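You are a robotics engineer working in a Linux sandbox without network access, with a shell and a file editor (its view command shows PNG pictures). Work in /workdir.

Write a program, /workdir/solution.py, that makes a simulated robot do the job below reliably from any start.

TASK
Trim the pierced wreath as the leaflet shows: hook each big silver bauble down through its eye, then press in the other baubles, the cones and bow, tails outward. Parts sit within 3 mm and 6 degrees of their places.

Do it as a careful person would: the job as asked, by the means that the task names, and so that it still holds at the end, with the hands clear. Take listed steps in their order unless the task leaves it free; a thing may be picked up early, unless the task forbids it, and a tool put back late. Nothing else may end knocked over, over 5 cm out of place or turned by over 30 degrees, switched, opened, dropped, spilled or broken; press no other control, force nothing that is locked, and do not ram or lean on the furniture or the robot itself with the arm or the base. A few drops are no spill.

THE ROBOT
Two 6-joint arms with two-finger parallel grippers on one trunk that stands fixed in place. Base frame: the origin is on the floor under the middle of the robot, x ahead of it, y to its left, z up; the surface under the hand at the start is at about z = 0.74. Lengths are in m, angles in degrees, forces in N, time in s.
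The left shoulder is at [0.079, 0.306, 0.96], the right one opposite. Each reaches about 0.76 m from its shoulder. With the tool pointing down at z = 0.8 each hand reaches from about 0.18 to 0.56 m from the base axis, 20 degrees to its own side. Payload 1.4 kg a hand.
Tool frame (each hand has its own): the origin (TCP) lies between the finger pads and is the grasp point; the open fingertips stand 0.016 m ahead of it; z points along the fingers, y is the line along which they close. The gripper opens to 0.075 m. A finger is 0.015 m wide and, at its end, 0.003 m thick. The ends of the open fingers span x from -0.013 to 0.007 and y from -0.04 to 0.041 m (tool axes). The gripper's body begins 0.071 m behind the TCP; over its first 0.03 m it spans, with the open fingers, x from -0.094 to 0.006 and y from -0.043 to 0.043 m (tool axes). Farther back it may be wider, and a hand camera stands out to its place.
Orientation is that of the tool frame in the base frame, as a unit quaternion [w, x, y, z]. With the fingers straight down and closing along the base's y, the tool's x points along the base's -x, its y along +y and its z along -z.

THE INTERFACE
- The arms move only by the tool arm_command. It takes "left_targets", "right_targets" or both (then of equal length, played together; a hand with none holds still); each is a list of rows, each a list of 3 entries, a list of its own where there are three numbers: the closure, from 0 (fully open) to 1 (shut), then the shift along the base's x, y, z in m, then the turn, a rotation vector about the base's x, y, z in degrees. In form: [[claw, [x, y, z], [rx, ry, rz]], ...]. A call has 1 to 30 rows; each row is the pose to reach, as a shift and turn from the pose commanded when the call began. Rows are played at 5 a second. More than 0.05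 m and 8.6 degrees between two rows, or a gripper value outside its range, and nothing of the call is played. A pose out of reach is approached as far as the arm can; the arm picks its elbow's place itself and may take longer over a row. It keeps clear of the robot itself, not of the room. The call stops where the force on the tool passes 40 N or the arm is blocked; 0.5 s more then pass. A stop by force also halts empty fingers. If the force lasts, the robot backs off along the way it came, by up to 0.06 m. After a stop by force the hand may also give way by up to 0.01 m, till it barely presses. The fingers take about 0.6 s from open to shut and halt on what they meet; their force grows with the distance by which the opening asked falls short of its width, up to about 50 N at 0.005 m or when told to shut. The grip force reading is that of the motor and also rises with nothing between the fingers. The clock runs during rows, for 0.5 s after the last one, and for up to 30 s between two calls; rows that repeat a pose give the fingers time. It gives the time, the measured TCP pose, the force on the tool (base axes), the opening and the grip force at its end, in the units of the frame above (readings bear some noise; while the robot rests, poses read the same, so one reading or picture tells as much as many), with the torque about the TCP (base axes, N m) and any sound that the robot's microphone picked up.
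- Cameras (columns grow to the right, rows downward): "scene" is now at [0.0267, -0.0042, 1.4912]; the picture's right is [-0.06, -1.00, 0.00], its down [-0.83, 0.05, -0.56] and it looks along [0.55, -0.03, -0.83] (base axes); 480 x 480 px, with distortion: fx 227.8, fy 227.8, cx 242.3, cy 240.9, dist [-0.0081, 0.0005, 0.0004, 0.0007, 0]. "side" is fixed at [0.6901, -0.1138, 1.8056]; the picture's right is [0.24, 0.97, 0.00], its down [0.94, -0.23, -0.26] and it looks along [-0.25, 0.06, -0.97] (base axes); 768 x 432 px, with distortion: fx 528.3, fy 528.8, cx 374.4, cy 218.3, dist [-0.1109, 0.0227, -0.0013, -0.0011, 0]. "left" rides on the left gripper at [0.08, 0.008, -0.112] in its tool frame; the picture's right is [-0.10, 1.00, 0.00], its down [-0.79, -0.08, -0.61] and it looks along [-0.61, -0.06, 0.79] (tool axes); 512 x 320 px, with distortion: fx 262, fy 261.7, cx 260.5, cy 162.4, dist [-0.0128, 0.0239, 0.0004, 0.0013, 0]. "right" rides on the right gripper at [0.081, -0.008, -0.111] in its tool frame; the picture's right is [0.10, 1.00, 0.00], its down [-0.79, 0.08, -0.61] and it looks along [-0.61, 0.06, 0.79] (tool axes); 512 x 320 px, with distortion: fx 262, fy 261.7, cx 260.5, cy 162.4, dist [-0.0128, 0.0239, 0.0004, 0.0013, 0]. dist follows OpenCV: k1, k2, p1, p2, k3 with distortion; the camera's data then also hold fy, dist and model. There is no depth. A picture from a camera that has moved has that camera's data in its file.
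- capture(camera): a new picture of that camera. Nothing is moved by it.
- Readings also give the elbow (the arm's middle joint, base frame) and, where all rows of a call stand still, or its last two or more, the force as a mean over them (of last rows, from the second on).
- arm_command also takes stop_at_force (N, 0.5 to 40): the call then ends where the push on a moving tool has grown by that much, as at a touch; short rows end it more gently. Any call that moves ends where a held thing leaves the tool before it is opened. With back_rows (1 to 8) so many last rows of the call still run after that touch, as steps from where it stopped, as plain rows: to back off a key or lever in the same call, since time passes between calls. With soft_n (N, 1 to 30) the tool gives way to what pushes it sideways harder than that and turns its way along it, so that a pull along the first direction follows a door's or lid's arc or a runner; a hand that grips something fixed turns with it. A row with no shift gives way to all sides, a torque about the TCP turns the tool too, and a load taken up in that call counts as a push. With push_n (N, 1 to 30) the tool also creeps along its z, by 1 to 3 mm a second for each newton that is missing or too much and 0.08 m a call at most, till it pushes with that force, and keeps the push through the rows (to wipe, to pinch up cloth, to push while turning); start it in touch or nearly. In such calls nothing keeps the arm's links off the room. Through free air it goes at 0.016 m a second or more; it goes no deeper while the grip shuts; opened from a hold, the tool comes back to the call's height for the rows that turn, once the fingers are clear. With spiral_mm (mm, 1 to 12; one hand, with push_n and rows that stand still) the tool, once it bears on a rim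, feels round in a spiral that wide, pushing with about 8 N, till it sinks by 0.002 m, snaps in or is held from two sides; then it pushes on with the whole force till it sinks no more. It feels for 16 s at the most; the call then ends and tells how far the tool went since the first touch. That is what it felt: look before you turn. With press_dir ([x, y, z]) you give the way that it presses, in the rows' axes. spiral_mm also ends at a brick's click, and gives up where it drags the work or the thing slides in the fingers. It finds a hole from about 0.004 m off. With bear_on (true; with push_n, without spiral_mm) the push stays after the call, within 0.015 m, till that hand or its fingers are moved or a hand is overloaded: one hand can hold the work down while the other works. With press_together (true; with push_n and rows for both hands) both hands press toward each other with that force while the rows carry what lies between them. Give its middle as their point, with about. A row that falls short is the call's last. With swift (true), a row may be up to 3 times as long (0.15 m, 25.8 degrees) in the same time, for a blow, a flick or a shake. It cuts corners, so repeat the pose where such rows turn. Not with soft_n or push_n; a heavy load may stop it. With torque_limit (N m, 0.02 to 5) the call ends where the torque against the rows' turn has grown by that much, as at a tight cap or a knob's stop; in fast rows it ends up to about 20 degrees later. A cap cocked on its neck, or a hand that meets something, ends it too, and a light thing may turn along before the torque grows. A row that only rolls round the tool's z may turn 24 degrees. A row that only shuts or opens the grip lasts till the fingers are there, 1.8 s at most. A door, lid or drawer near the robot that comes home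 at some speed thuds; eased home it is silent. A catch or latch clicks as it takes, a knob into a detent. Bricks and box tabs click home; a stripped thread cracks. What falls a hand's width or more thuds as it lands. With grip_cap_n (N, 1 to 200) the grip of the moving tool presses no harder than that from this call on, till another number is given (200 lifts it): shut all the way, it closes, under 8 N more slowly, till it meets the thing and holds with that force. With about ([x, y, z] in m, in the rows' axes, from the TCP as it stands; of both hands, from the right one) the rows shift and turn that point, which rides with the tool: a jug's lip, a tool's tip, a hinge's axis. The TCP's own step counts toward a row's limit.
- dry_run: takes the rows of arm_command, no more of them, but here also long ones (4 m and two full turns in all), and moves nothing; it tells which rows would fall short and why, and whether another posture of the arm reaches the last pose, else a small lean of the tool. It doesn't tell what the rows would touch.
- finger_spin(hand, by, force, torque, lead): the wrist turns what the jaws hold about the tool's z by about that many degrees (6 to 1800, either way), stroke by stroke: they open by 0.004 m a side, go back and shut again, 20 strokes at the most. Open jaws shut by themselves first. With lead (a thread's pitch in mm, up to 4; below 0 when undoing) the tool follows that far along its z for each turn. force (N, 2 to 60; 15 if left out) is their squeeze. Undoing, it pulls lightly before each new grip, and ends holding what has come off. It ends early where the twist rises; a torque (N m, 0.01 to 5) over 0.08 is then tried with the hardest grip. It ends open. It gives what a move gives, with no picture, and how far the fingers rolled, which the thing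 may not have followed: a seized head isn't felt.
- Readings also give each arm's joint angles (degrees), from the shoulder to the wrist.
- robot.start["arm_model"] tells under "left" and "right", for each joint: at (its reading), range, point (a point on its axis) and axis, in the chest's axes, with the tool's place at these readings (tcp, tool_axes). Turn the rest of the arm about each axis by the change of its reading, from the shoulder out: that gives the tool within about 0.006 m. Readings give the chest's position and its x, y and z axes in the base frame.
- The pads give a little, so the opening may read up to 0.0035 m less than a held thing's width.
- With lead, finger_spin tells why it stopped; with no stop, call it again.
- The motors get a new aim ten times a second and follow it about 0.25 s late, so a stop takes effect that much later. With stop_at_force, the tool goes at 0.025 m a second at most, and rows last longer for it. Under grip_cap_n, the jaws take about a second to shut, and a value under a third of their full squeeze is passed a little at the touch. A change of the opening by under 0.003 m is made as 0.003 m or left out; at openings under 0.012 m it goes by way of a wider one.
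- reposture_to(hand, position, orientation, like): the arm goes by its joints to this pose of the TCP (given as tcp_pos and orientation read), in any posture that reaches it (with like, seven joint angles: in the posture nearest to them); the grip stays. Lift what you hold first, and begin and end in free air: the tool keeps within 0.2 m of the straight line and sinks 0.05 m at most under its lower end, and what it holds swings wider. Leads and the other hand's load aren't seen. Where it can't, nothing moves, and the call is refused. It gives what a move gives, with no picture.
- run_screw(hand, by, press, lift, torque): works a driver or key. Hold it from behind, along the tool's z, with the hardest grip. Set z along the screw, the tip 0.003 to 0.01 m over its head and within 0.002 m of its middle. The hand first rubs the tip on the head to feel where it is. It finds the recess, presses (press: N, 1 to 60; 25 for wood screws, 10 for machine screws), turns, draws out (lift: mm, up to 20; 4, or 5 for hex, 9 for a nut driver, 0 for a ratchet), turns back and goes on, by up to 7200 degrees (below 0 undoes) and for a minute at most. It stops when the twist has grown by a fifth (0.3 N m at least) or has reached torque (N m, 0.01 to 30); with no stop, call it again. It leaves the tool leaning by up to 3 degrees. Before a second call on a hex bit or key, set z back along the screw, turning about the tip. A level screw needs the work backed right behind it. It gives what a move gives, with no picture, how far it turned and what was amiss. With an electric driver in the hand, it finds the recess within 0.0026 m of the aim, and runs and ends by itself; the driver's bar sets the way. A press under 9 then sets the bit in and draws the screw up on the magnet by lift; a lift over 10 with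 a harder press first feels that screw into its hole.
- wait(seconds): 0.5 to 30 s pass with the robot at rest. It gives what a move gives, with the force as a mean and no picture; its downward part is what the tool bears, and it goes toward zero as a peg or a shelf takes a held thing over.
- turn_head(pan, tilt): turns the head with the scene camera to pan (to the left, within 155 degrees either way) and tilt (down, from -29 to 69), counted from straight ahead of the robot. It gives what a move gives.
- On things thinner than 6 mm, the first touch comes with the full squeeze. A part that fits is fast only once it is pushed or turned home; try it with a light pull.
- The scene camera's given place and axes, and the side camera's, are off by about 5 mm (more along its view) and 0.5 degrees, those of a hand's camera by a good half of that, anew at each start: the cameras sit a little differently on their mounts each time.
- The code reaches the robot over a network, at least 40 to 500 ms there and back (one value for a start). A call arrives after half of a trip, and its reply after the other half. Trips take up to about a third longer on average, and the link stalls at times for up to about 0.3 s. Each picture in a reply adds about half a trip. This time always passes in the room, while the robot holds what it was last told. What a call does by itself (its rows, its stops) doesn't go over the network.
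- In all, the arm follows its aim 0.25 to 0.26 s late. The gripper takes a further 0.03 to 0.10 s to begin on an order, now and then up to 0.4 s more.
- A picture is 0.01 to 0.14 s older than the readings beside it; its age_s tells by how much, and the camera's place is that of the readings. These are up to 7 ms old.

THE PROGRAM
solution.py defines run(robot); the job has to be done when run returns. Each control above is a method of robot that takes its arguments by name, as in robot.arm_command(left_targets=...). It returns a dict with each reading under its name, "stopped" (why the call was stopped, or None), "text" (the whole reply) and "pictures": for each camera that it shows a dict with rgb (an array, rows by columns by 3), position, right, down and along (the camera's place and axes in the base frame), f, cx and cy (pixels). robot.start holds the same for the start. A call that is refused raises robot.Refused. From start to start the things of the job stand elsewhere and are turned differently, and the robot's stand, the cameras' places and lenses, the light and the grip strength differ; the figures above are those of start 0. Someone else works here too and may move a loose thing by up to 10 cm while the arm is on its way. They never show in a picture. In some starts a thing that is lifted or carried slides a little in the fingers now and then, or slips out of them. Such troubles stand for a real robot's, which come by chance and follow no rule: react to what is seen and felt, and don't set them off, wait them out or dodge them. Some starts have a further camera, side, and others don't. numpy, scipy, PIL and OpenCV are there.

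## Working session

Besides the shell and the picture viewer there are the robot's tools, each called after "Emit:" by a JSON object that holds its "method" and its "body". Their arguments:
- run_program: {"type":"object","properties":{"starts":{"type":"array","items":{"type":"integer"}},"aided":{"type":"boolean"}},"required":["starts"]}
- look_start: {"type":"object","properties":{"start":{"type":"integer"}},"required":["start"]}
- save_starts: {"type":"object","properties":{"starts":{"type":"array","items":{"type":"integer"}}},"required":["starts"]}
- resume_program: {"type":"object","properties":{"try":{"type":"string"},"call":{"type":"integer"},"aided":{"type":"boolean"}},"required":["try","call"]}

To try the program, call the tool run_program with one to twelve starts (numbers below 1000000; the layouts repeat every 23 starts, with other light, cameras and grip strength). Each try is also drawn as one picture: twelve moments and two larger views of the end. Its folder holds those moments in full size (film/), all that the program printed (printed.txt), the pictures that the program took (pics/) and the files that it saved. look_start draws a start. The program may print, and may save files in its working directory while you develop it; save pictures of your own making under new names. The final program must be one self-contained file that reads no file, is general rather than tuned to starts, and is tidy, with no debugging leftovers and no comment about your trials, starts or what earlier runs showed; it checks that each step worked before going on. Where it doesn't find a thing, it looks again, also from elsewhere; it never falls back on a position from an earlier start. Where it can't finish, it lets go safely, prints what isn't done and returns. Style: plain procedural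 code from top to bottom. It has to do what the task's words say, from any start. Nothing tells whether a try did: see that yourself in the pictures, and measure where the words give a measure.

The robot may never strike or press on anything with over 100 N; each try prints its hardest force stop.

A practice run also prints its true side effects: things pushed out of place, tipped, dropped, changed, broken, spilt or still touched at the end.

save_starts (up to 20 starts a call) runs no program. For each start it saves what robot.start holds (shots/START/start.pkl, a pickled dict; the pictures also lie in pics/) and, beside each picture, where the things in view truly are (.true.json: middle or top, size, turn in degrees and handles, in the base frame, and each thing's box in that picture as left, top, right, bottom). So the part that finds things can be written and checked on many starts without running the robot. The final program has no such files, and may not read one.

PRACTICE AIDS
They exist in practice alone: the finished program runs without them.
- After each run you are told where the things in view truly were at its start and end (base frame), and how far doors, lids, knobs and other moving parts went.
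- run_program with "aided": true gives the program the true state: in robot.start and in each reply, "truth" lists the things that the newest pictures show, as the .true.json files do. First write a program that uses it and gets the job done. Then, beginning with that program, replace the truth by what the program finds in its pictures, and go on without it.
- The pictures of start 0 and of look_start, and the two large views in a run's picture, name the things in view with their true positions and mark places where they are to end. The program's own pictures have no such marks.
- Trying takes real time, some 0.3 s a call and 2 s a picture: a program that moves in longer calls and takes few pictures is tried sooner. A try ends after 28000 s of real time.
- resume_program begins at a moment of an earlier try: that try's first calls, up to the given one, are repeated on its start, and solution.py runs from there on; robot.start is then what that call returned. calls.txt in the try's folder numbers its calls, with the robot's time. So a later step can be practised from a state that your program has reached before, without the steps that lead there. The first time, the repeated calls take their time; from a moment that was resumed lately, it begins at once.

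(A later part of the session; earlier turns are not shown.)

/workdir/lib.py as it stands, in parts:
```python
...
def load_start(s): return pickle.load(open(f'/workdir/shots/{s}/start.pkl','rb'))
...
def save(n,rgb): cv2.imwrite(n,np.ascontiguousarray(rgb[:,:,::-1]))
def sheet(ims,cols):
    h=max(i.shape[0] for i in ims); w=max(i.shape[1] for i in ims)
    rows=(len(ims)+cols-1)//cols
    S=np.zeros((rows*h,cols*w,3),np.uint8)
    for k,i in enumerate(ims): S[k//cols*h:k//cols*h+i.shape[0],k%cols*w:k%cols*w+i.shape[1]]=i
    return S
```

View /workdir/v/a.png

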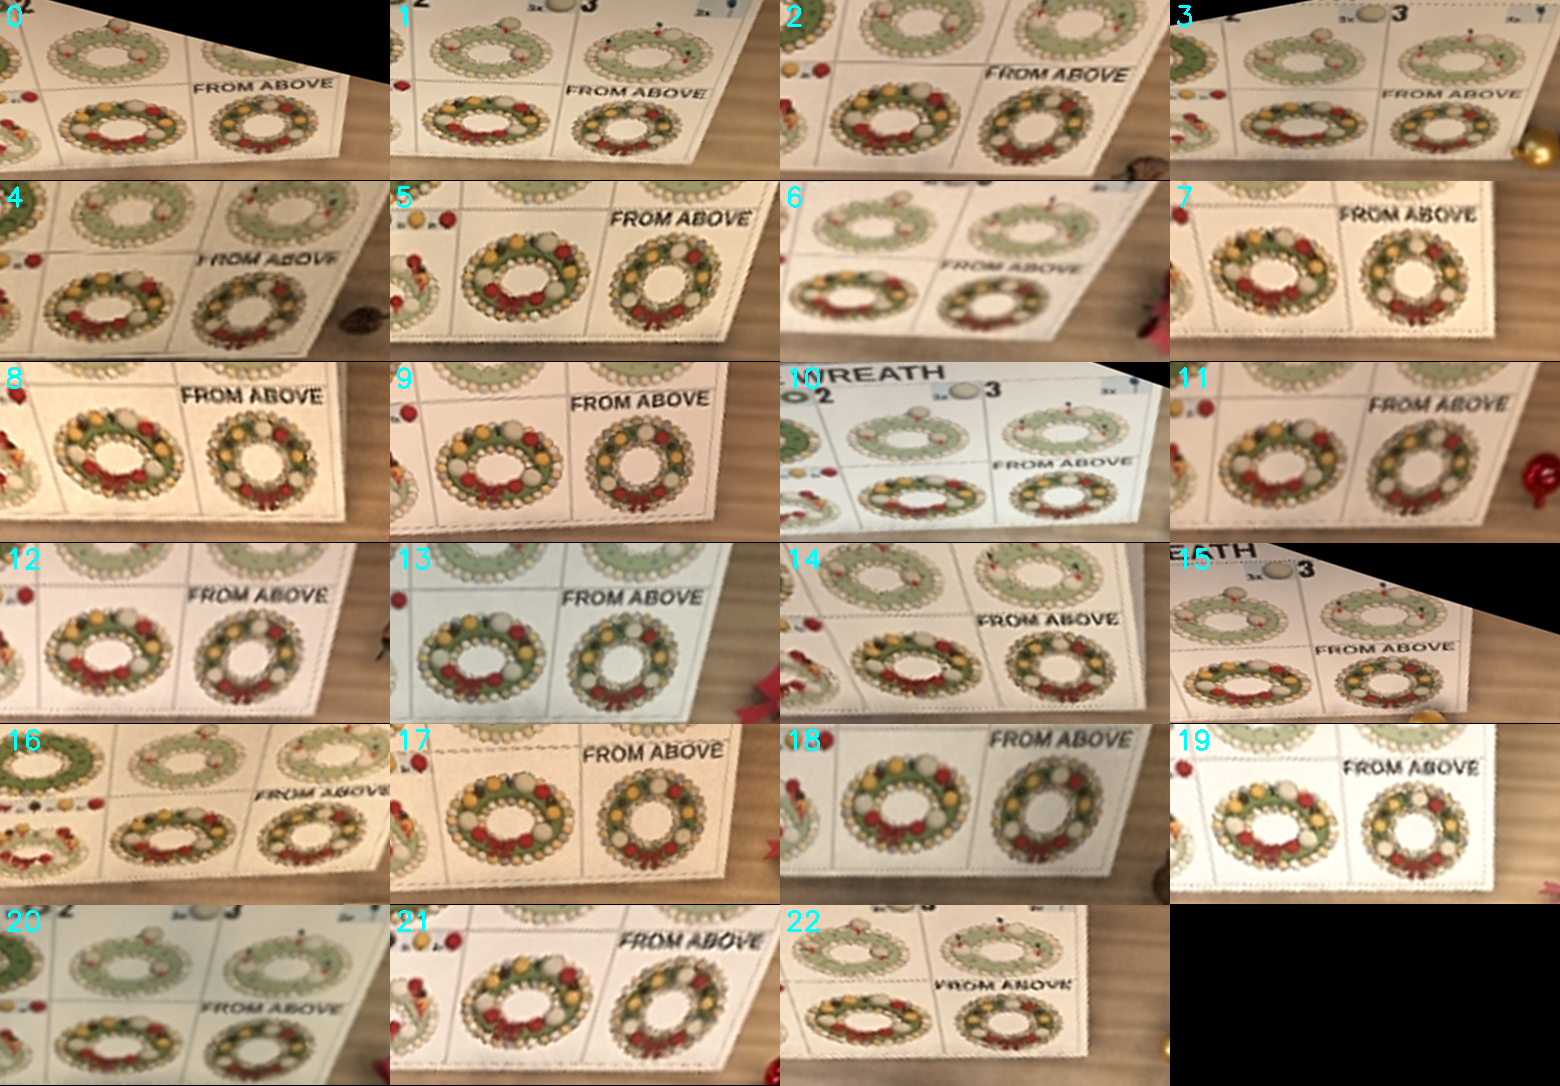

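```bash
cd /workdir; cat > kin.py <<'E'
import numpy as np
from scipy.spatial.transform import Rotation as Rot
DOWN=np.diag([-1.,1,-1])
SIDE={'left':1.,'right':-1.}
def rx(a): c,s=np.cos(a),np.sin(a); return np.array([[1,0,0],[0,c,-s],[0,s,c]])
def ry(a): c,s=np.cos(a),np.sin(a); return np.array([[c,0,s],[0,1,0],[-s,0,c]])
def rz(a): c,s=np.cos(a),np.sin(a); return np.array([[c,-s,0],[s,c,0],[0,0,1]])
D=np.pi/180
FORE=np.hypot(.245,.06); FA=np.arctan2(.06,.245)
def fk(h,q):
    # q: yaw, shoulder, elbow, wrist pitch, wrist side, roll (rad)
    R=rz(q[0]); p=np.array([.06,.3*SIDE[h],.96])+R@[.02,0,0]
    R=R@ry(q[1]); p=p+R@[0,0,.264]
    R=R@ry(q[2]-np.pi/2); p=p+R@[.245,0,.06]
    R=R@ry(q[3]-np.pi/2); p=p+R@[0,0,-.074]
    R=R@rx(q[4])@rz(q[5])@DOWN
    return p+R@[.044,0,.1663],R
def ik(h,p,R):
    W=np.asarray(p)-R@[.044,0,.1663]-[.06,.3*SIDE[h],.96]
    a=np.arctan2(W[1],W[0])
    M=rz(-a)@R@DOWN
    q5=np.arcsin(np.clip(-M[1,2],-1,1)); pit=np.arctan2(M[0,2],M[2,2]); q6=np.arctan2(M[1,0],M[1,1])
    r=np.hypot(W[0],W[1])-.02+.074*np.sin(pit); z=W[2]+.074*np.cos(pit)
    c=(r*r+z*z-.264**2-FORE**2)/(2*.264*FORE)
    if abs(c)>1: return None
    b=np.arccos(c); q2=np.arctan2(r,z)-np.arctan2(FORE*np.sin(b),.264+FORE*c); q3=b+FA
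    return np.array([a,q2,q3,pit+np.pi-q2-q3,q5,q6])
def joints(r,h):
    q=np.array(r[h+'_joint angles'])*D; s=SIDE[h]
    return np.array([-s*q[0],q[1],q[3],q[4],s*(q[5]-np.pi/2),s*q[6]])
def pose(r,h):
    q=r[h+'_orientation']; return np.array(r[h+'_tcp_pos']),Rot.from_quat([q[1],q[2],q[3],q[0]]).as_matrix()
def rv(R): return Rot.from_matrix(R).as_rotvec()
def vr(w): return Rot.from_rotvec(w).as_matrix()
def tilt(yaw,t,side=0,roll=0): return rz(yaw*D)@ry(-t*D)@rx(side*D)@rz(roll*D)@DOWN
E
python3 - <<'E'
from lib import *; from kin import *
np.set_printoptions(precision=4,suppress=True,linewidth=160)
for s in range(0,23,4):
  d=load_start(s)
  for h in SIDE:
    q=joints(d,h);p,R=fk(h,q);p0,R0=pose(d,h)
    c=d['pictures'][h]; Rc=np.stack([c['right'],c['down'],c['along']],1)
    print(h,(p-p0)*1000,rv(R@R0.T)/D,(ik(h,p0,R0)-q)/D, R0.T@(c['position']-p0), rv(R0.T@Rc)/D)
E
cat > solution.py <<'E'
import sys; sys.path.insert(0,'/workdir')
from kin import *
import pickle
def run(robot):
    rng=np.random.default_rng(0)
    cmd={h:pose(robot.start,h) for h in SIDE}
    qc={h:ik(h,*cmd[h]) for h in SIDE}
    log=[]
    def goq(qs,n=None,hold=0):
        if n is None:
            n=1
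            for h,q in qs.items():
                p,R=fk(h,q); n=max(n,int(max(np.linalg.norm(p-cmd[h][0])/0.03,np.linalg.norm(rv(R@cmd[h][1].T))/D/6))+1)
        a={}
        for h,q in qs.items():
            rows=[]
            for k in list(range(1,n+1))+[n]*hold:
                p,R=fk(h,qc[h]+(q-qc[h])*k/n); rows.append([0,list(p-cmd[h][0]),list(rv(R@cmd[h][1].T)/D)])
            a[h+'_targets']=rows; cmd[h]=(p,R); qc[h]=q.copy()
        r=robot.arm_command(**a); r.pop('pictures',None)
        log.append(({h:qc[h].copy() for h in SIDE},r,n,hold))
        if r['stopped'] or 'out of reach' in r['text']: print(r['text'])
    for rad,t,z in((0.45,20,0.86),(0.62,45,0.87),(0.3,0,0.85)):
        q0={h:ik(h,np.array([.06+rad*np.cos(.25),SIDE[h]*(.3-rad*np.sin(.25)),z]),tilt(-SIDE[h]*15,t)) for h in SIDE}
        goq(q0)
        off=np.zeros(6)
        for st in [2,-4]+[.25]*14+[-.25]*14+[4,0,-4,2]:
            off=off+st*D*np.array([1,-1,1,-1,1,1])*np.array([1,.8,.8,2,2,2])
            goq({h:q0[h]+off for h in SIDE})
        for k in range(12):
            off=rng.uniform(-1,1,6)*D*np.array([3,2,2,5,5,5])
            goq({h:q0[h]+off for h in SIDE})
    pickle.dump(log,open('log.pkl','wb'))
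E
```

```text
left [ 0.2716 -0.0845  0.2722] [-0.0587 -0.1556  0.0376] [-0.0312  0.0724  0.01    0.0472  0.1043 -0.0044] [ 0.0804  0.0078 -0.1111] [-28.4759 -31.398   91.6017]
right [-0.354   0.3796  0.4137] [ 0.0392 -0.0452  0.0572] [-0.0751  0.0994 -0.013  -0.0335 -0.0284  0.018 ] [ 0.0804 -0.0081 -0.1112] [-30.5956 -27.6927  81.0201]
left [-0.1722  0.199   0.3518] [ 0.0186 -0.0357  0.0371] [-0.0494  0.0611  0.0185 -0.0396 -0.0055  0.0122] [ 0.0804  0.0077 -0.1109] [-28.5274 -31.4931  91.7618]
right [-0.2609 -0.0792 -0.0025] [ 0.0174  0.0536 -0.0428] [ 0.025   0.0173 -0.03   -0.0356 -0.0286  0.0179] [ 0.0794 -0.0084 -0.1115] [-30.5891 -27.7732  81.1129]
left [0.1044 0.1706 0.1869] [ 0.0807 -0.1181 -0.0726] [ 0.0043  0.095  -0.0439  0.089  -0.0313  0.0684] [ 0.0802  0.0075 -0.1108] [-28.6166 -31.4585  91.6701]
right [-0.055   0.1949 -0.0283] [ 0.0405  0.0017 -0.0425] [-0.0099  0.0107 -0.0204  0.0199 -0.0392  0.0525] [ 0.0793 -0.0073 -0.1113] [-30.7006 -27.7577  81.0574]
left [ 0.0917 -0.0329  0.1846] [ 0.0372 -0.152   0.0192] [-0.0024  0.1288 -0.0727  0.0986  0.0219 -0.0164] [ 0.08    0.0078 -0.1109] [-28.5056 -31.5368  91.673 ]
right [ 0.1195 -0.1742  0.261 ] [ 0.0407 -0.1256 -0.0433] [ 0.0437  0.1125 -0.0561  0.0755 -0.0063 -0.0004] [ 0.0808 -0.008  -0.1113] [-30.6269 -27.7895  81.0899]
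left [0.1114 0.0995 0.1431] [-0.0009 -0.1019  0.1536] [-0.0515  0.0498 -0.0041  0.0508  0.0326 -0.1015] [ 0.08    0.0077 -0.1108] [-28.5516 -31.4203  91.6572]
right [-0.1818 -0.3649  0.1921] [ 0.0496  0.0575 -0.0129] [ 0.0948 -0.0105  0.0459 -0.0921 -0.0517 -0.0816] [ 0.0801 -0.0074 -0.1116] [-30.599  -27.5982  81.142 ]
left [0.1064 0.1273 0.4207] [ 0.0088 -0.0375  0.0316] [-0.0157  0.0246  0.0676 -0.0664 -0.0286 -0.0156] [ 0.08    0.0077 -0.1113] [-28.3773 -31.4914  91.8374]
right [-0.3339  0.2974  0.0306] [0.0672 0.0319 0.0421] [-0.0336  0.0391 -0.0498  0.002  -0.0739 -0.0083] [ 0.0796 -0.0076 -0.1116] [-30.5929 -27.7937  81.1612]
```

Emit:
{"method": "run_program", "body": {"starts": [0,5]}}

```text
start 0: the program ran to its end; ended at 139 s after 141 calls; force stops 0; side effects: none; picture: runs/005_start0/film.png
truly, at the start (base frame, m): pierced wreath middle [0.517, -0.013, 0.756], turned -90.0 degrees; big eyed bauble middle [0.408, 0.32, 0.786], turned -151.0 degrees; big eyed bauble middle [0.483, 0.318, 0.786], turned -151.0 degrees; big eyed bauble middle [0.558, 0.316, 0.786], turned -151.0 degrees; beaded wreath hook middle [0.449, 0.187, 0.744], turned 105.0 degrees; capless red bauble middle [0.376, -0.241, 0.782], turned -93.0 degrees; capless gold bauble middle [0.372, -0.312, 0.782], turned -93.0 degrees; beaded wreath hook middle [0.655, 0.193, 0.744], turned -2.0 degrees; capless red bauble middle [0.438, -0.244, 0.782], turned -93.0 degrees; capless gold bauble middle [0.477, -0.416, 0.758], turned -30.0 degrees; beaded wreath hook middle [0.314, 0.227, 0.744], turned 78.0 degrees; capless red bauble middle [0.5, -0.247, 0.782], turned -93.0 degrees; capless gold bauble middle [0.587, -0.402, 0.758], turned 52.0 degrees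; stemmed pine cone middle [0.375, -0.427, 0.753], turned -61.0 degrees; stemmed pine cone middle [0.663, -0.216, 0.753], turned -175.0 degrees; velvet bow middle [0.603, -0.289, 0.77], turned -93.0 degrees
truly, at the end (base frame, m): pierced wreath middle [0.517, -0.013, 0.756], turned -90.0 degrees; big eyed bauble middle [0.408, 0.32, 0.786], turned -151.0 degrees; big eyed bauble middle [0.483, 0.318, 0.786], turned -151.0 degrees; big eyed bauble middle [0.558, 0.316, 0.786], turned -151.0 degrees; beaded wreath hook middle [0.449, 0.187, 0.744], turned 105.0 degrees; capless red bauble middle [0.376, -0.241, 0.782], turned -93.0 degrees; capless gold bauble middle [0.372, -0.312, 0.782], turned -93.0 degrees; beaded wreath hook middle [0.655, 0.193, 0.744], turned -2.0 degrees; capless red bauble middle [0.438, -0.244, 0.782], turned -93.0 degrees; capless gold bauble middle [0.477, -0.416, 0.758], turned -30.0 degrees; beaded wreath hook middle [0.314, 0.227, 0.744], turned 78.0 degrees; capless red bauble middle [0.5, -0.247, 0.782], turned -93.0 degrees; capless gold bauble middle [0.587, -0.402, 0.758], turned 52.0 degrees; stemmed pine cone middle [0.375, -0.427, 0.753], turned -61.0 degrees; stemmed pine cone middle [0.663, -0.216, 0.753], turned -175.0 degrees; velvet bow middle [0.603, -0.289, 0.77], turned -93.0 degrees

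start 5: the program ran to its end; ended at 160 s after 141 calls; force stops 0; side effects: none; picture: runs/005_start5/film.png
truly, at the start (base frame, m): pierced wreath middle [0.467, -0.063, 0.756], turned -90.0 degrees; big eyed bauble middle [0.346, 0.26, 0.786], turned -149.0 degrees; big eyed bauble middle [0.421, 0.26, 0.786], turned -149.0 degrees; big eyed bauble middle [0.496, 0.26, 0.786], turned -149.0 degrees; beaded wreath hook middle [0.269, 0.231, 0.744], turned 88.0 degrees; capless red bauble middle [0.37, -0.219, 0.762], turned 112.0 degrees; capless gold bauble middle [0.274, -0.365, 0.758], turned 92.0 degrees; beaded wreath hook middle [0.485, 0.132, 0.744], turned 9.0 degrees; capless red bauble middle [0.392, -0.317, 0.782], turned -90.0 degrees; capless gold bauble middle [0.392, -0.389, 0.782], turned -90.0 degrees; beaded wreath hook middle [0.371, 0.338, 0.744], turned 117.0 degrees; capless red bauble middle [0.611, -0.264, 0.758], turned 174.0 degrees; capless gold bauble middle [0.353, -0.46, 0.758], turned -151.0 degrees; stemmed pine cone middle [0.525, -0.495, 0.753], turned -53.0 degrees; stemmed pine cone middle [0.659, -0.412, 0.753], turned 0.0 degrees; velvet bow middle [0.56, -0.353, 0.77], turned -90.0 degrees
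truly, at the end (base frame, m): pierced wreath middle [0.467, -0.063, 0.756], turned -90.0 degrees; big eyed bauble middle [0.346, 0.26, 0.786], turned -149.0 degrees; big eyed bauble middle [0.421, 0.26, 0.786], turned -149.0 degrees; big eyed bauble middle [0.496, 0.26, 0.786], turned -149.0 degrees; beaded wreath hook middle [0.269, 0.231, 0.744], turned 88.0 degrees; capless red bauble middle [0.37, -0.219, 0.762], turned 112.0 degrees; capless gold bauble middle [0.274, -0.365, 0.758], turned 92.0 degrees; beaded wreath hook middle [0.485, 0.132, 0.744], turned 9.0 degrees; capless red bauble middle [0.392, -0.317, 0.782], turned -90.0 degrees; capless gold bauble middle [0.392, -0.389, 0.782], turned -90.0 degrees; beaded wreath hook middle [0.371, 0.338, 0.744], turned 117.0 degrees; capless red bauble middle [0.611, -0.264, 0.758], turned 174.0 degrees; capless gold bauble middle [0.353, -0.46, 0.758], turned -151.0 degrees; stemmed pine cone middle [0.525, -0.495, 0.753], turned -53.0 degrees; stemmed pine cone middle [0.659, -0.412, 0.753], turned 0.0 degrees; velvet bow middle [0.56, -0.353, 0.77], turned -90.0 degrees
```

```bash
cd /workdir; python3 - <<'E'
from lib import *; from kin import *
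np.set_printoptions(precision=2,suppress=True,linewidth=200)
log=pickle.load(open('runs/005_start0/log.pkl','rb'))
for qc,r,n,hold in log[:47]:
    o=[]
    for h in SIDE:
        qm=joints(r,h); o+= [(qm-qc[h])/D]
    print(qc['left']/D,o[0],o[1],r['left_wrist_force'])
E
python3 -c "import matplotlib" 
```

```text
[-14.3   34.36  87.2   38.45  -0.24  -0.66] [ 0.4  -0.96  1.    1.55  0.04 -1.14] [-0.3  -0.96  1.    1.85  0.26 -1.26] [-8.0, 1.7, -1.1]
[-12.3   32.76  88.8   34.45   3.76   3.34] [-0.3   0.64 -0.9   1.15 -0.96 -0.94] [-0.1   0.74 -1.    1.55 -1.04 -1.06] [4.4, -0.7, 1.4]
[-16.3   35.96  85.6   42.45  -4.24  -4.66] [ 0.3  -0.66  0.2  -1.15  1.24  1.66] [ 0.2  -1.26  1.1  -1.45  1.36  1.54] [-8.1, 2.1, 0.5]
[-16.05  35.76  85.8   41.95  -3.74  -4.16] [ 0.15 -0.36 -0.1   0.15  0.04  0.36] [ 0.05 -1.06  0.7  -0.25  0.36  0.34] [-8.6, 2.0, -0.6]
[-15.8   35.56  86.    41.45  -3.24  -3.66] [-0.1  -0.16 -0.3   0.55 -0.36 -0.04] [ 0.   -0.86  0.5   0.25 -0.14 -0.06] [-4.8, 1.4, 0.2]
[-15.55  35.36  86.2   40.95  -2.74  -3.16] [-0.15  0.04 -0.5   1.05 -0.56 -0.54] [-0.25 -0.66  0.3   0.75 -0.44 -0.56] [-2.2, 0.8, -0.2]
[-15.3   35.16  86.4   40.45  -2.24  -2.66] [-0.4   0.14 -0.7   0.95 -0.66 -0.74] [-0.3  -0.46  0.1   0.95 -0.64 -0.86] [2.4, -1.2, 1.1]
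[-15.05  34.96  86.6   39.95  -1.74  -2.16] [-0.45  0.34 -0.9   1.05 -0.76 -0.64] [-0.45 -0.26 -0.1   0.65 -0.74 -0.86] [1.4, -1.0, -0.3]
[-14.8   34.76  86.8   39.45  -1.24  -1.66] [-0.5   0.54 -1.1   1.15 -0.66 -0.84] [-0.3  -0.06 -0.3   0.65 -0.84 -0.86] [3.0, -1.9, 0.7]
[-14.55  34.56  87.    38.95  -0.74  -1.16] [-0.45  0.74 -1.    1.05 -0.66 -0.74] [-0.35  0.14 -0.5   0.95 -1.04 -0.76] [4.9, -1.2, -0.6]
[-14.3   34.36  87.2   38.45  -0.24  -0.66] [-0.3   0.94 -0.8   0.95 -0.96 -0.74] [-0.3   0.34 -0.7   1.15 -0.94 -0.86] [4.0, -2.2, -0.1]
[-14.05  34.16  87.4   37.95   0.26  -0.16] [-0.45  1.14 -0.9   0.85 -0.66 -0.84] [-0.35  0.44 -0.5   0.75 -0.84 -0.86] [6.1, -2.2, 2.3]
[-13.8   33.96  87.6   37.45   0.76   0.34] [-0.4   1.34 -0.7   0.85 -0.86 -0.94] [-0.5   0.64 -0.5   0.65 -0.84 -0.86] [5.0, -2.2, -1.0]
[-13.55  33.76  87.8   36.95   1.26   0.84] [-0.35  1.54 -0.9   0.85 -0.66 -0.74] [-0.35  0.84 -0.4   0.65 -0.84 -0.86] [7.0, -2.1, -0.8]
[-13.3   33.56  88.    36.45   1.76   1.34] [-0.4   1.64 -0.9   0.95 -0.56 -0.64] [-0.3   1.04 -0.3   0.55 -0.94 -0.86] [7.9, -1.6, -0.7]
[-13.05  33.36  88.2   35.95   2.26   1.84] [-0.35  1.54 -0.5   0.65 -0.76 -0.84] [-0.25  1.24 -0.4   0.85 -0.94 -0.86] [8.9, -3.1, -0.5]
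[-12.8   33.16  88.4   35.45   2.76   2.34] [-0.5   1.74 -0.7   0.85 -0.86 -0.74] [-0.4   1.44 -0.6   0.85 -0.74 -0.86] [8.5, -1.7, 0.1]
[-13.05  33.36  88.2   35.95   2.26   1.84] [-0.25  1.44 -0.3   0.15 -0.16 -0.04] [-0.15  1.14 -0.4   0.35 -0.24 -0.26] [7.8, -3.3, -0.7]
[-13.3   33.56  88.    36.45   1.76   1.34] [-0.    1.24  0.   -0.35  0.14  0.36] [-0.1   1.04 -0.2  -0.15  0.26  0.24] [6.0, -1.8, -0.9]
[-13.55  33.76  87.8   36.95   1.26   0.84] [ 0.05  1.04  0.2  -0.75  0.44  0.86] [ 0.05  0.84  0.   -0.65  0.66  0.64] [4.3, -0.3, -1.1]
[-13.8   33.96  87.6   37.45   0.76   0.34] [ 0.2   0.84  0.4  -1.25  0.44  0.86] [ 0.3   0.64  0.2  -0.95  0.86  0.94] [4.1, -1.2, -0.8]
[-14.05  34.16  87.4   37.95   0.26  -0.16] [ 0.45  0.64  0.6  -1.05  0.44  0.96] [ 0.35  0.44  0.4  -0.45  0.76  0.94] [0.1, -0.5, -1.5]
[-14.3   34.36  87.2   38.45  -0.24  -0.66] [ 0.5   0.44  0.8  -1.45  0.54  1.06] [ 0.4   0.24  0.6  -0.75  0.76  0.94] [3.0, 0.1, 0.4]
[-14.55  34.56  87.    38.95  -0.74  -1.16] [ 0.55  0.24  1.   -1.25  0.54  1.06] [ 0.25  0.04  0.7  -0.65  0.96  0.94] [-1.3, 1.4, -1.8]
[-14.8   34.76  86.8   39.45  -1.24  -1.66] [ 0.5   0.04  1.2  -1.15  0.44  0.86] [ 0.4  -0.16  0.8  -0.65  0.76  0.84] [-3.3, 1.3, -2.2]
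[-15.05  34.96  86.6   39.95  -1.74  -2.16] [ 0.55 -0.16  1.1  -0.75  0.44  0.76] [ 0.25 -0.36  0.9  -0.85  0.96  1.04] [-5.4, 1.8, -0.9]
[-15.3   35.16  86.4   40.45  -2.24  -2.66] [ 0.5  -0.36  1.3  -1.15  0.54  0.86] [ 0.5  -0.56  0.7  -0.55  0.86  0.74] [-4.3, 1.9, -1.2]
[-15.55  35.36  86.2   40.95  -2.74  -3.16] [ 0.55 -0.56  1.3  -1.15  0.54  0.86] [ 0.45 -0.66  0.9  -0.55  0.76  0.84] [-5.6, 1.1, -1.3]
[-15.8   35.56  86.    41.45  -3.24  -3.66] [ 0.6  -0.76  1.   -0.95  0.54  0.86] [ 0.5  -0.86  0.9  -0.75  0.76  0.94] [-7.2, 2.9, -0.3]
[-16.05  35.76  85.8   41.95  -3.74  -4.16] [ 0.65 -0.86  1.1  -0.95  0.44  1.06] [ 0.55 -1.06  1.   -0.95  0.76  0.84] [-7.9, 2.8, -0.8]
[-16.3   35.96  85.6   42.45  -4.24  -4.66] [ 0.5  -1.06  1.3  -1.15  0.44  0.76] [ 0.4  -1.16  1.1  -0.95  0.86  0.84] [-5.9, 3.5, -0.3]
[-12.3   32.76  88.8   34.45   3.76   3.34] [-0.1   1.74 -0.7   1.45 -1.36 -1.34] [ 0.    1.54 -0.6   1.55 -1.54 -1.56] [8.2, -2.2, -0.6]
[-12.3   32.76  88.8   34.45   3.76   3.34] [-0.    1.44 -0.7   0.85 -0.86 -0.64] [ 0.    1.34 -0.6   0.75 -1.04 -0.66] [7.6, -2.8, -1.2]
[-16.3   35.96  85.6   42.45  -4.24  -4.66] [ 0.5  -1.56  1.2  -1.15  0.64  1.26] [ 0.2  -1.06  0.8  -1.05  0.96  1.24] [-7.9, 3.7, -0.3]
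[-14.3   34.36  87.2   38.45  -0.24  -0.66] [-0.5   0.14 -0.4   1.25 -1.16 -1.04] [-0.2   0.54 -0.7   1.15 -1.04 -1.16] [0.9, -0.7, 1.2]
[-13.48  33.44  85.36  33.61   2.89   3.47] [-0.52  0.96  0.74  1.59 -0.79 -0.97] [-0.42  1.46  0.94  1.59 -0.97 -1.19] [-3.8, 0.9, -2.5]
[-13.66  35.28  87.37  42.8    2.92  -5.63] [-0.34 -0.78 -0.47 -1.3  -0.42  1.03] [-0.14 -0.38 -0.77 -1.2  -0.7   1.01] [1.4, -0.8, 1.7]
[-12.16  32.49  88.12  35.2    3.39  -0.24] [-0.34  1.81 -0.82  1.6  -0.59 -1.06] [-0.44  1.41 -0.82  1.4  -0.57 -1.17] [7.6, -3.1, -0.4]
[-15.5   34.05  85.31  34.69   1.47   0.81] [ 0.5   0.25  1.39  0.71  0.53 -0.61] [ 0.2  -0.15  0.89  1.11  0.95 -0.73] [-3.2, 0.6, -2.0]
[-13.61  33.89  89.19  43.25   1.62   0.85] [-0.29  0.51 -0.59 -1.65  0.18 -0.65] [-0.39  0.01 -0.59 -1.25  0.51 -0.46] [4.3, -1.8, -0.8]
[-13.17  33.91  85.74  40.66   0.01  -2.56] [-0.43  0.39  0.86  0.64  0.49  0.96] [-0.33 -0.01  0.46  1.04  0.61  0.64] [-1.1, -0.2, -1.0]
[-14.38  35.92  88.93  37.02   0.48  -2.44] [ 0.48 -1.52  0.07  1.08 -0.08  0.54] [ 0.59 -1.52 -0.93  1.58  0.05  0.32] [1.3, -0.4, 2.3]
[-13.73  33.71  86.76  42.35  -2.97   0.57] [ 0.13  0.59  1.94 -2.05  1.07 -1.37] [ 0.03  0.89  1.14 -1.55  1.29 -1.29] [-3.3, -0.4, -2.6]
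[-16.8   35.69  88.35  35.84   3.53  -5.07] [ 0.3  -1.29  0.05  1.56 -1.63  1.57] [ 0.2  -0.99 -0.45  1.56 -1.6   1.46] [-2.1, 0.6, 1.2]
[-15.28  32.96  87.    41.41  -2.93  -5.14] [-0.42  1.34  1.1  -0.81  0.63  0.54] [-0.42  1.24  0.8  -1.31  0.95  0.62] [-2.7, -1.2, -3.8]
[-14.87  33.15  85.56  39.25  -2.25   1.06] [-0.33  1.15  0.94  0.95 -0.05 -1.46] [-0.23  1.05  1.44  0.65  0.07 -1.58] [-2.0, -1.2, -2.8]
[-16.1   36.13  86.66  34.5    1.05   3.61] [ 0.5  -1.63 -0.26  1.4  -1.35 -1.31] [ 0.5  -1.53  0.34  1.6  -1.33 -1.03] [-0.4, 1.0, 2.6]Traceback (most recent call last):
  File "<string>", line 1, in <module>
    import matplotlib
ModuleNotFoundError: No module named 'matplotlib'
```

```bash
cd /workdir; cat > dev.py <<'E'
from kin import *
import pickle
LIM=np.array([[-140,140],[-85,115],[46,172],[-86,86],[-86,86],[-116,116]])*D
CAM={'left':(np.array([.0801,.0077,-.111]),vr(np.array([-28.5,-31.47,91.7])*D)),'right':(np.array([.0801,-.0077,-.1114]),vr(np.array([-30.6,-27.75,81.1])*D))}
def ok(q): return q is not None and np.all(q>LIM[:,0]) and np.all(q<LIM[:,1])
class Bot:
    def __init__(s,robot):
        s.r=robot; s.last=robot.start
        s.cmd={h:pose(robot.start,h) for h in SIDE}; s.qc={h:ik(h,*s.cmd[h]) for h in SIDE}
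        s.claw={h:0 for h in SIDE}; s.log=[]
    def goq(s,qs,n=None,hold=1,claw=None,**kw):
        if n is None:
            n=1
            for h,q in qs.items():
                p,R=fk(h,q); n=max(n,int(max(np.linalg.norm(p-s.cmd[h][0])/0.03,np.abs(q-s.qc[h]).sum()/D/12,np.linalg.norm(rv(R@s.cmd[h][1].T))/D/6))+1)
        if n>26:
            s.goq({h:(q+s.qc[h])/2 for h,q in qs.items()},hold=0); return s.goq(qs,hold=hold,claw=claw,**kw)
        a={}
        for h,q in qs.items():
            rows=[]
            if claw is not None: s.claw[h]=claw
            for k in list(range(1,n+1))+[n]*hold:
                p,R=fk(h,s.qc[h]+(q-s.qc[h])*k/n); rows.append([s.claw[h],list(p-s.cmd[h][0]),list(rv(R@s.cmd[h][1].T)/D)])
            a[h+'_targets']=rows; s.cmd[h]=(p,R); s.qc[h]=q.copy()
        r=s.r.arm_command(**a,**kw); r.pop('pictures',None); s.last=r
        s.log.append(('move',{h:s.qc[h].copy() for h in SIDE},r,n,hold))
        if r['stopped']: print('STOP',r['stopped'])
        for k in r:
            if 'out of reach' in k: print(k,r[k])
        return r
    def go(s,h,p,R,**kw):
        q=ik(h,np.array(p),R)
        if not ok(q): print('unreachable',h,p,q if q is None else q/D); return None
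        return s.goq({h:q},**kw)
    def cap(s,h,tag=''):
        r=s.r.capture(camera=h); c=r['pictures'][h]
        s.log.append(('pic',h,tag,c,s.last,r.get('truth')))
        return c
    def view(s,h,P,dist,t,roll=0,side=0,ang=22,zmin=0.80):
        P=np.array(P); yaw=np.arctan2(P[1]-.3*SIDE[h],P[0]-.06)/D
        R=tilt(yaw,t,side,roll); d=R@[-np.sin(ang*D),0,np.cos(ang*D)]
        p=P-d*dist-R@CAM[h][0]
        q=ik(h,p,R)
        if not ok(q) or p[2]<zmin or (p+R@[-.094,0,-.071])[2]<zmin or (p+R@[.1,0,-.1])[2]<zmin: return None
        return q
    def dump(s): pickle.dump(s.log,open('log.pkl','wb'))
E
cat > solution.py <<'E'
import sys; sys.path.insert(0,'/workdir')
from dev import *
def run(robot):
    b=Bot(robot)
    home={h:ik(h,np.array([.3,.4*SIDE[h],.96]),tilt(0,0)) for h in SIDE}
    b.goq(home)
    def shots(h,tag,P,dist,views,zmin=0.8):
        for t,roll,side in views:
            q=b.view(h,P,dist,t,roll,side,zmin=zmin)
            if q is None: print('no',tag,t,roll,side); continue
            b.goq({h:q},hold=2); b.cap(h,tag)
    def up(h):
        p,R=b.cmd[h]; b.go(h,p+[-0.02,0,.06],R)
    W=np.array([0.456,0.05,.772])
    shots('left','hook',[0.486,0.234,0.744],0.3,[(0,0,0)])
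    shots('left','hook',[0.486,0.234,0.744],0.185,[(0,0,0),(-15,0,0),(20,0,0),(10,70,0),(10,-70,0)],zmin=.79)
    up('left')
    shots('left','big',[0.346,0.36,0.786],0.19,[(0,0,0),(-15,0,0),(10,40,0),(0,-40,0)],zmin=.835)
    up('left')
    for h in SIDE:
        shots(h,'wreath',W,0.36,[(-5,0,0),(10,0,0),(25,0,0),(10,60,0),(10,-60,0),(10,0,20),(10,0,-20)])
        for a in range(0,360,60):
            P=W+.11*np.array([np.cos(a*D),np.sin(a*D),0])
            for t in (0,10,20,30,40):
                if b.view(h,P,0.2,t) is not None: break
            shots(h,'near',P,0.2,[(t,0,0)])
        up(h); b.goq({h:home[h]})
    h='right'
    for tag,P in(('cone',[0.325,-0.162,0.753]),('cone',[0.431,-0.362,0.753]),('gold',[0.358,-0.355,0.758]),('red',[0.283,-0.34,0.758]),('red',[0.392,-0.216,0.782]),('bow',[0.56,-0.252,0.77])):
        shots(h,tag,P,0.2,[(-10,0,0),(5,0,0),(25,0,0),(10,-60,0)],zmin=.82)
    b.dump()
E
```

```text
(no output)
```

Emit:
{"method": "run_program", "body": {"starts": [22], "aided": true}}

```text
start 22: the program ran to its end; ended at 195 s after 111 calls; force stops 0; side effects: none; picture: runs/006_start22/film.png
truly, at the start (base frame, m): pierced wreath middle [0.456, 0.05, 0.756], turned 96.0 degrees; big eyed bauble middle [0.346, 0.36, 0.786], turned -149.0 degrees; big eyed bauble middle [0.421, 0.36, 0.786], turned -149.0 degrees; big eyed bauble middle [0.496, 0.36, 0.786], turned -149.0 degrees; beaded wreath hook middle [0.616, 0.3, 0.744], turned 40.0 degrees; capless red bauble middle [0.283, -0.34, 0.758], turned -66.0 degrees; capless gold bauble middle [0.675, -0.231, 0.758], turned -9.0 degrees; beaded wreath hook middle [0.486, 0.234, 0.744], turned 94.0 degrees; capless red bauble middle [0.392, -0.216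, 0.782], turned -90.0 degrees; capless gold bauble middle [0.494, -0.388, 0.758], turned -155.0 degrees; beaded wreath hook middle [0.483, 0.435, 0.744], turned 175.0 degrees; capless red bauble middle [0.454, -0.216, 0.782], turned -90.0 degrees; capless gold bauble middle [0.358, -0.355, 0.758], turned 124.0 degrees; stemmed pine cone middle [0.431, -0.362, 0.753], turned -133.0 degrees; stemmed pine cone middle [0.325, -0.162, 0.753], turned 81.0 degrees; velvet bow middle [0.56, -0.252, 0.77], turned -90.0 degrees
truly, at the end (base frame, m): pierced wreath middle [0.456, 0.05, 0.756], turned 96.0 degrees; big eyed bauble middle [0.346, 0.36, 0.786], turned -149.0 degrees; big eyed bauble middle [0.421, 0.36, 0.786], turned -149.0 degrees; big eyed bauble middle [0.496, 0.36, 0.786], turned -149.0 degrees; beaded wreath hook middle [0.616, 0.3, 0.744], turned 40.0 degrees; capless red bauble middle [0.283, -0.34, 0.758], turned -66.0 degrees; capless gold bauble middle [0.675, -0.231, 0.758], turned -9.0 degrees; beaded wreath hook middle [0.486, 0.234, 0.744], turned 94.0 degrees; capless red bauble middle [0.392, -0.216, 0.782], turned -90.0 degrees; capless gold bauble middle [0.494, -0.388, 0.758], turned -155.0 degrees; beaded wreath hook middle [0.483, 0.435, 0.744], turned 175.0 degrees; capless red bauble middle [0.454, -0.216, 0.782], turned -90.0 degrees; capless gold bauble middle [0.358, -0.355, 0.758], turned 124.0 degrees; stemmed pine cone middle [0.431, -0.362, 0.753], turned -133.0 degrees; stemmed pine cone middle [0.325, -0.162, 0.753], turned 81.0 degrees; velvet bow middle [0.56, -0.252, 0.77], turned -90.0 degrees
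no hook -15 0 0
no wreath -5 0 0
no wreath -5 0 0
no wreath 10 -60 0
no wreath 10 0 20
no wreath 10 0 -20
no bow -10 0 0
no bow 5 0 0
```

```bash
cd /workdir; python3 - <<'E'
from lib import *
log=pickle.load(open('runs/006_start22/log.pkl','rb'))
P=[l for l in log if l[0]=='pic']
print([(i,l[1][0],l[2]) for i,l in enumerate(P)])
ims=[]
for i in range(1,9):
    im=P[i][3]['rgb']
    if i<5: im=cv2.resize(im[20:170,185:335],None,fx=3,fy=3,interpolation=cv2.INTER_CUBIC)
    else: im=cv2.resize(im[0:200,160:360],None,fx=2.25,fy=2.25,interpolation=cv2.INTER_CUBIC)
    ims.append(im)
save('v/a.png',sheet(ims,4))
E
```

```text
[(0, 'l', 'hook'), (1, 'l', 'hook'), (2, 'l', 'hook'), (3, 'l', 'hook'), (4, 'l', 'hook'), (5, 'l', 'big'), (6, 'l', 'big'), (7, 'l', 'big'), (8, 'l', 'big'), (9, 'l', 'wreath'), (10, 'l', 'wreath'), (11, 'l', 'wreath'), (12, 'l', 'wreath'), (13, 'l', 'wreath'), (14, 'l', 'wreath'), (15, 'l', 'near'), (16, 'l', 'near'), (17, 'l', 'near'), (18, 'l', 'near'), (19, 'l', 'near'), (20, 'l', 'near'), (21, 'r', 'wreath'), (22, 'r', 'wreath'), (23, 'r', 'wreath'), (24, 'r', 'near'), (25, 'r', 'near'), (26, 'r', 'near'), (27, 'r', 'near'), (28, 'r', 'near'), (29, 'r', 'near'), (30, 'r', 'cone'), (31, 'r', 'cone'), (32, 'r', 'cone'), (33, 'r', 'cone'), (34, 'r', 'cone'), (35, 'r', 'cone'), (36, 'r', 'cone'), (37, 'r', 'cone'), (38, 'r', 'gold'), (39, 'r', 'gold'), (40, 'r', 'gold'), (41, 'r', 'gold'), (42, 'r', 'red'), (43, 'r', 'red'), (44, 'r', 'red'), (45, 'r', 'red'), (46, 'r', 'red'), (47, 'r', 'red'), (48, 'r', 'red'), (49, 'r', 'red'), (50, 'r', 'bow'), (51, 'r', 'bow')]
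```

View /workdir/v/a.png

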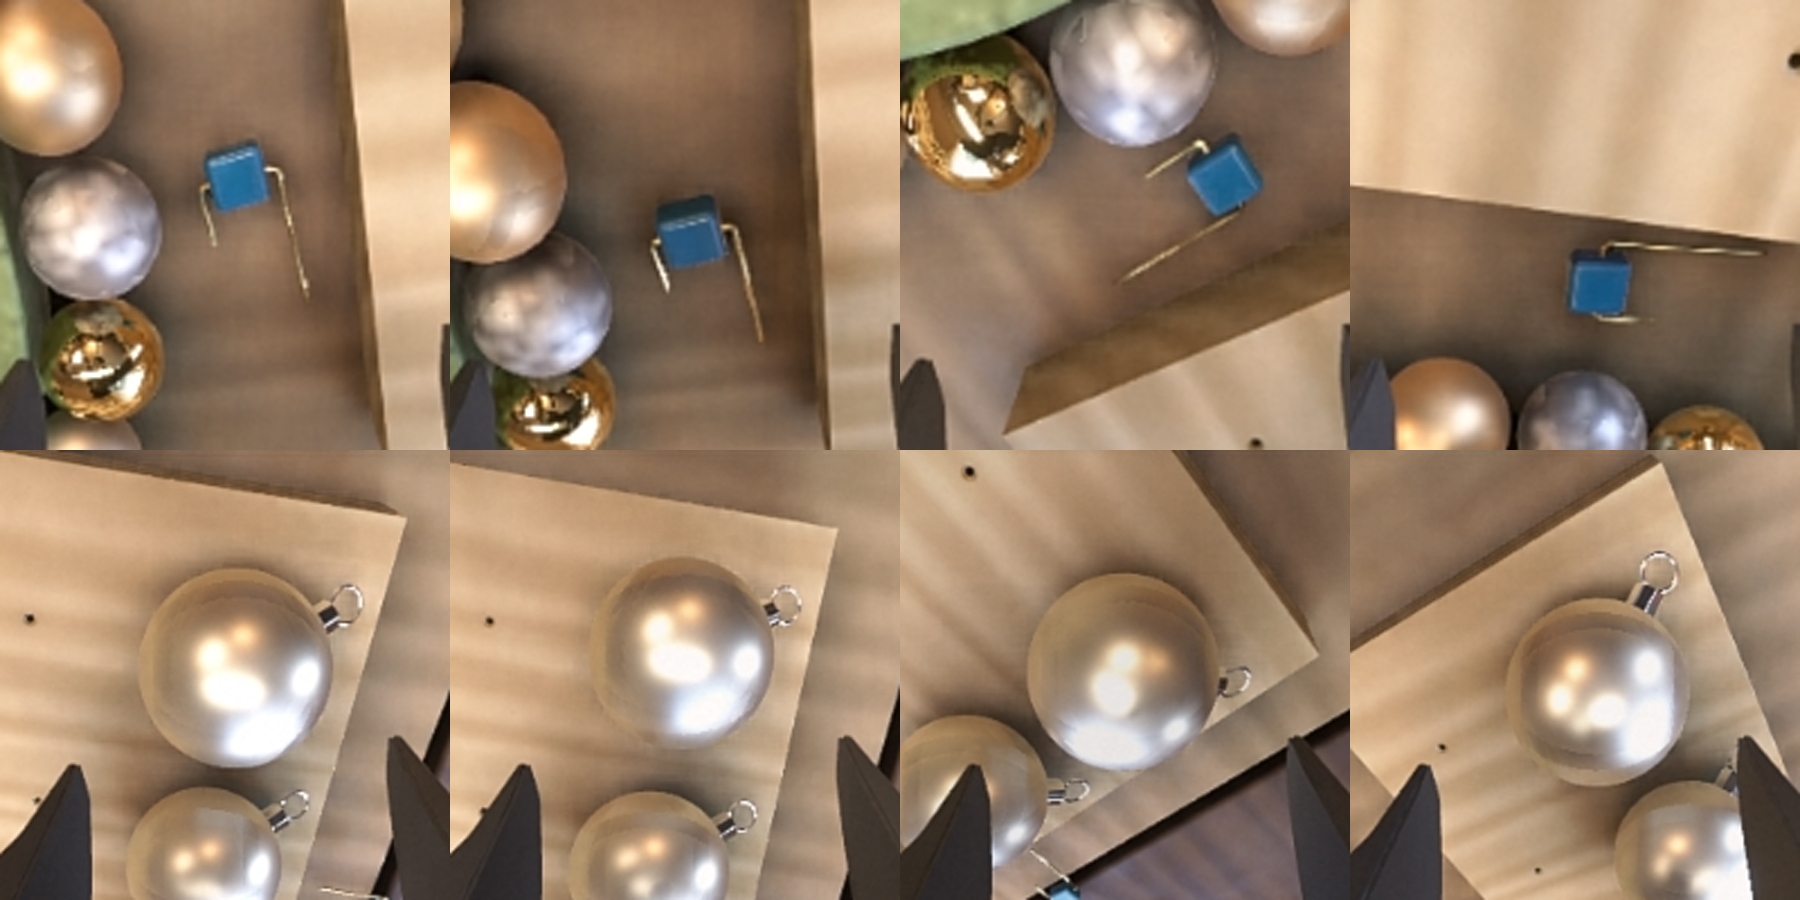

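```bash
cd /workdir; python3 - <<'E'
from lib import *
log=pickle.load(open('runs/006_start22/log.pkl','rb'))
P=[l for l in log if l[0]=='pic']
ims=[]
for i in (30,32,35,38,40,41,43,45,48,50,51,36):
    im=P[i][3]['rgb']
    im=cv2.resize(im[15:175,180:340],None,fx=2.5,fy=2.5,interpolation=cv2.INTER_CUBIC)
    ims.append(im)
save('v/a.png',sheet(ims,4))
save('v/b.png',sheet([P[i][3]['rgb'] for i in (9,11,13,15,17,19,21,24,27)],3))
E
```

```text
(no output)
```

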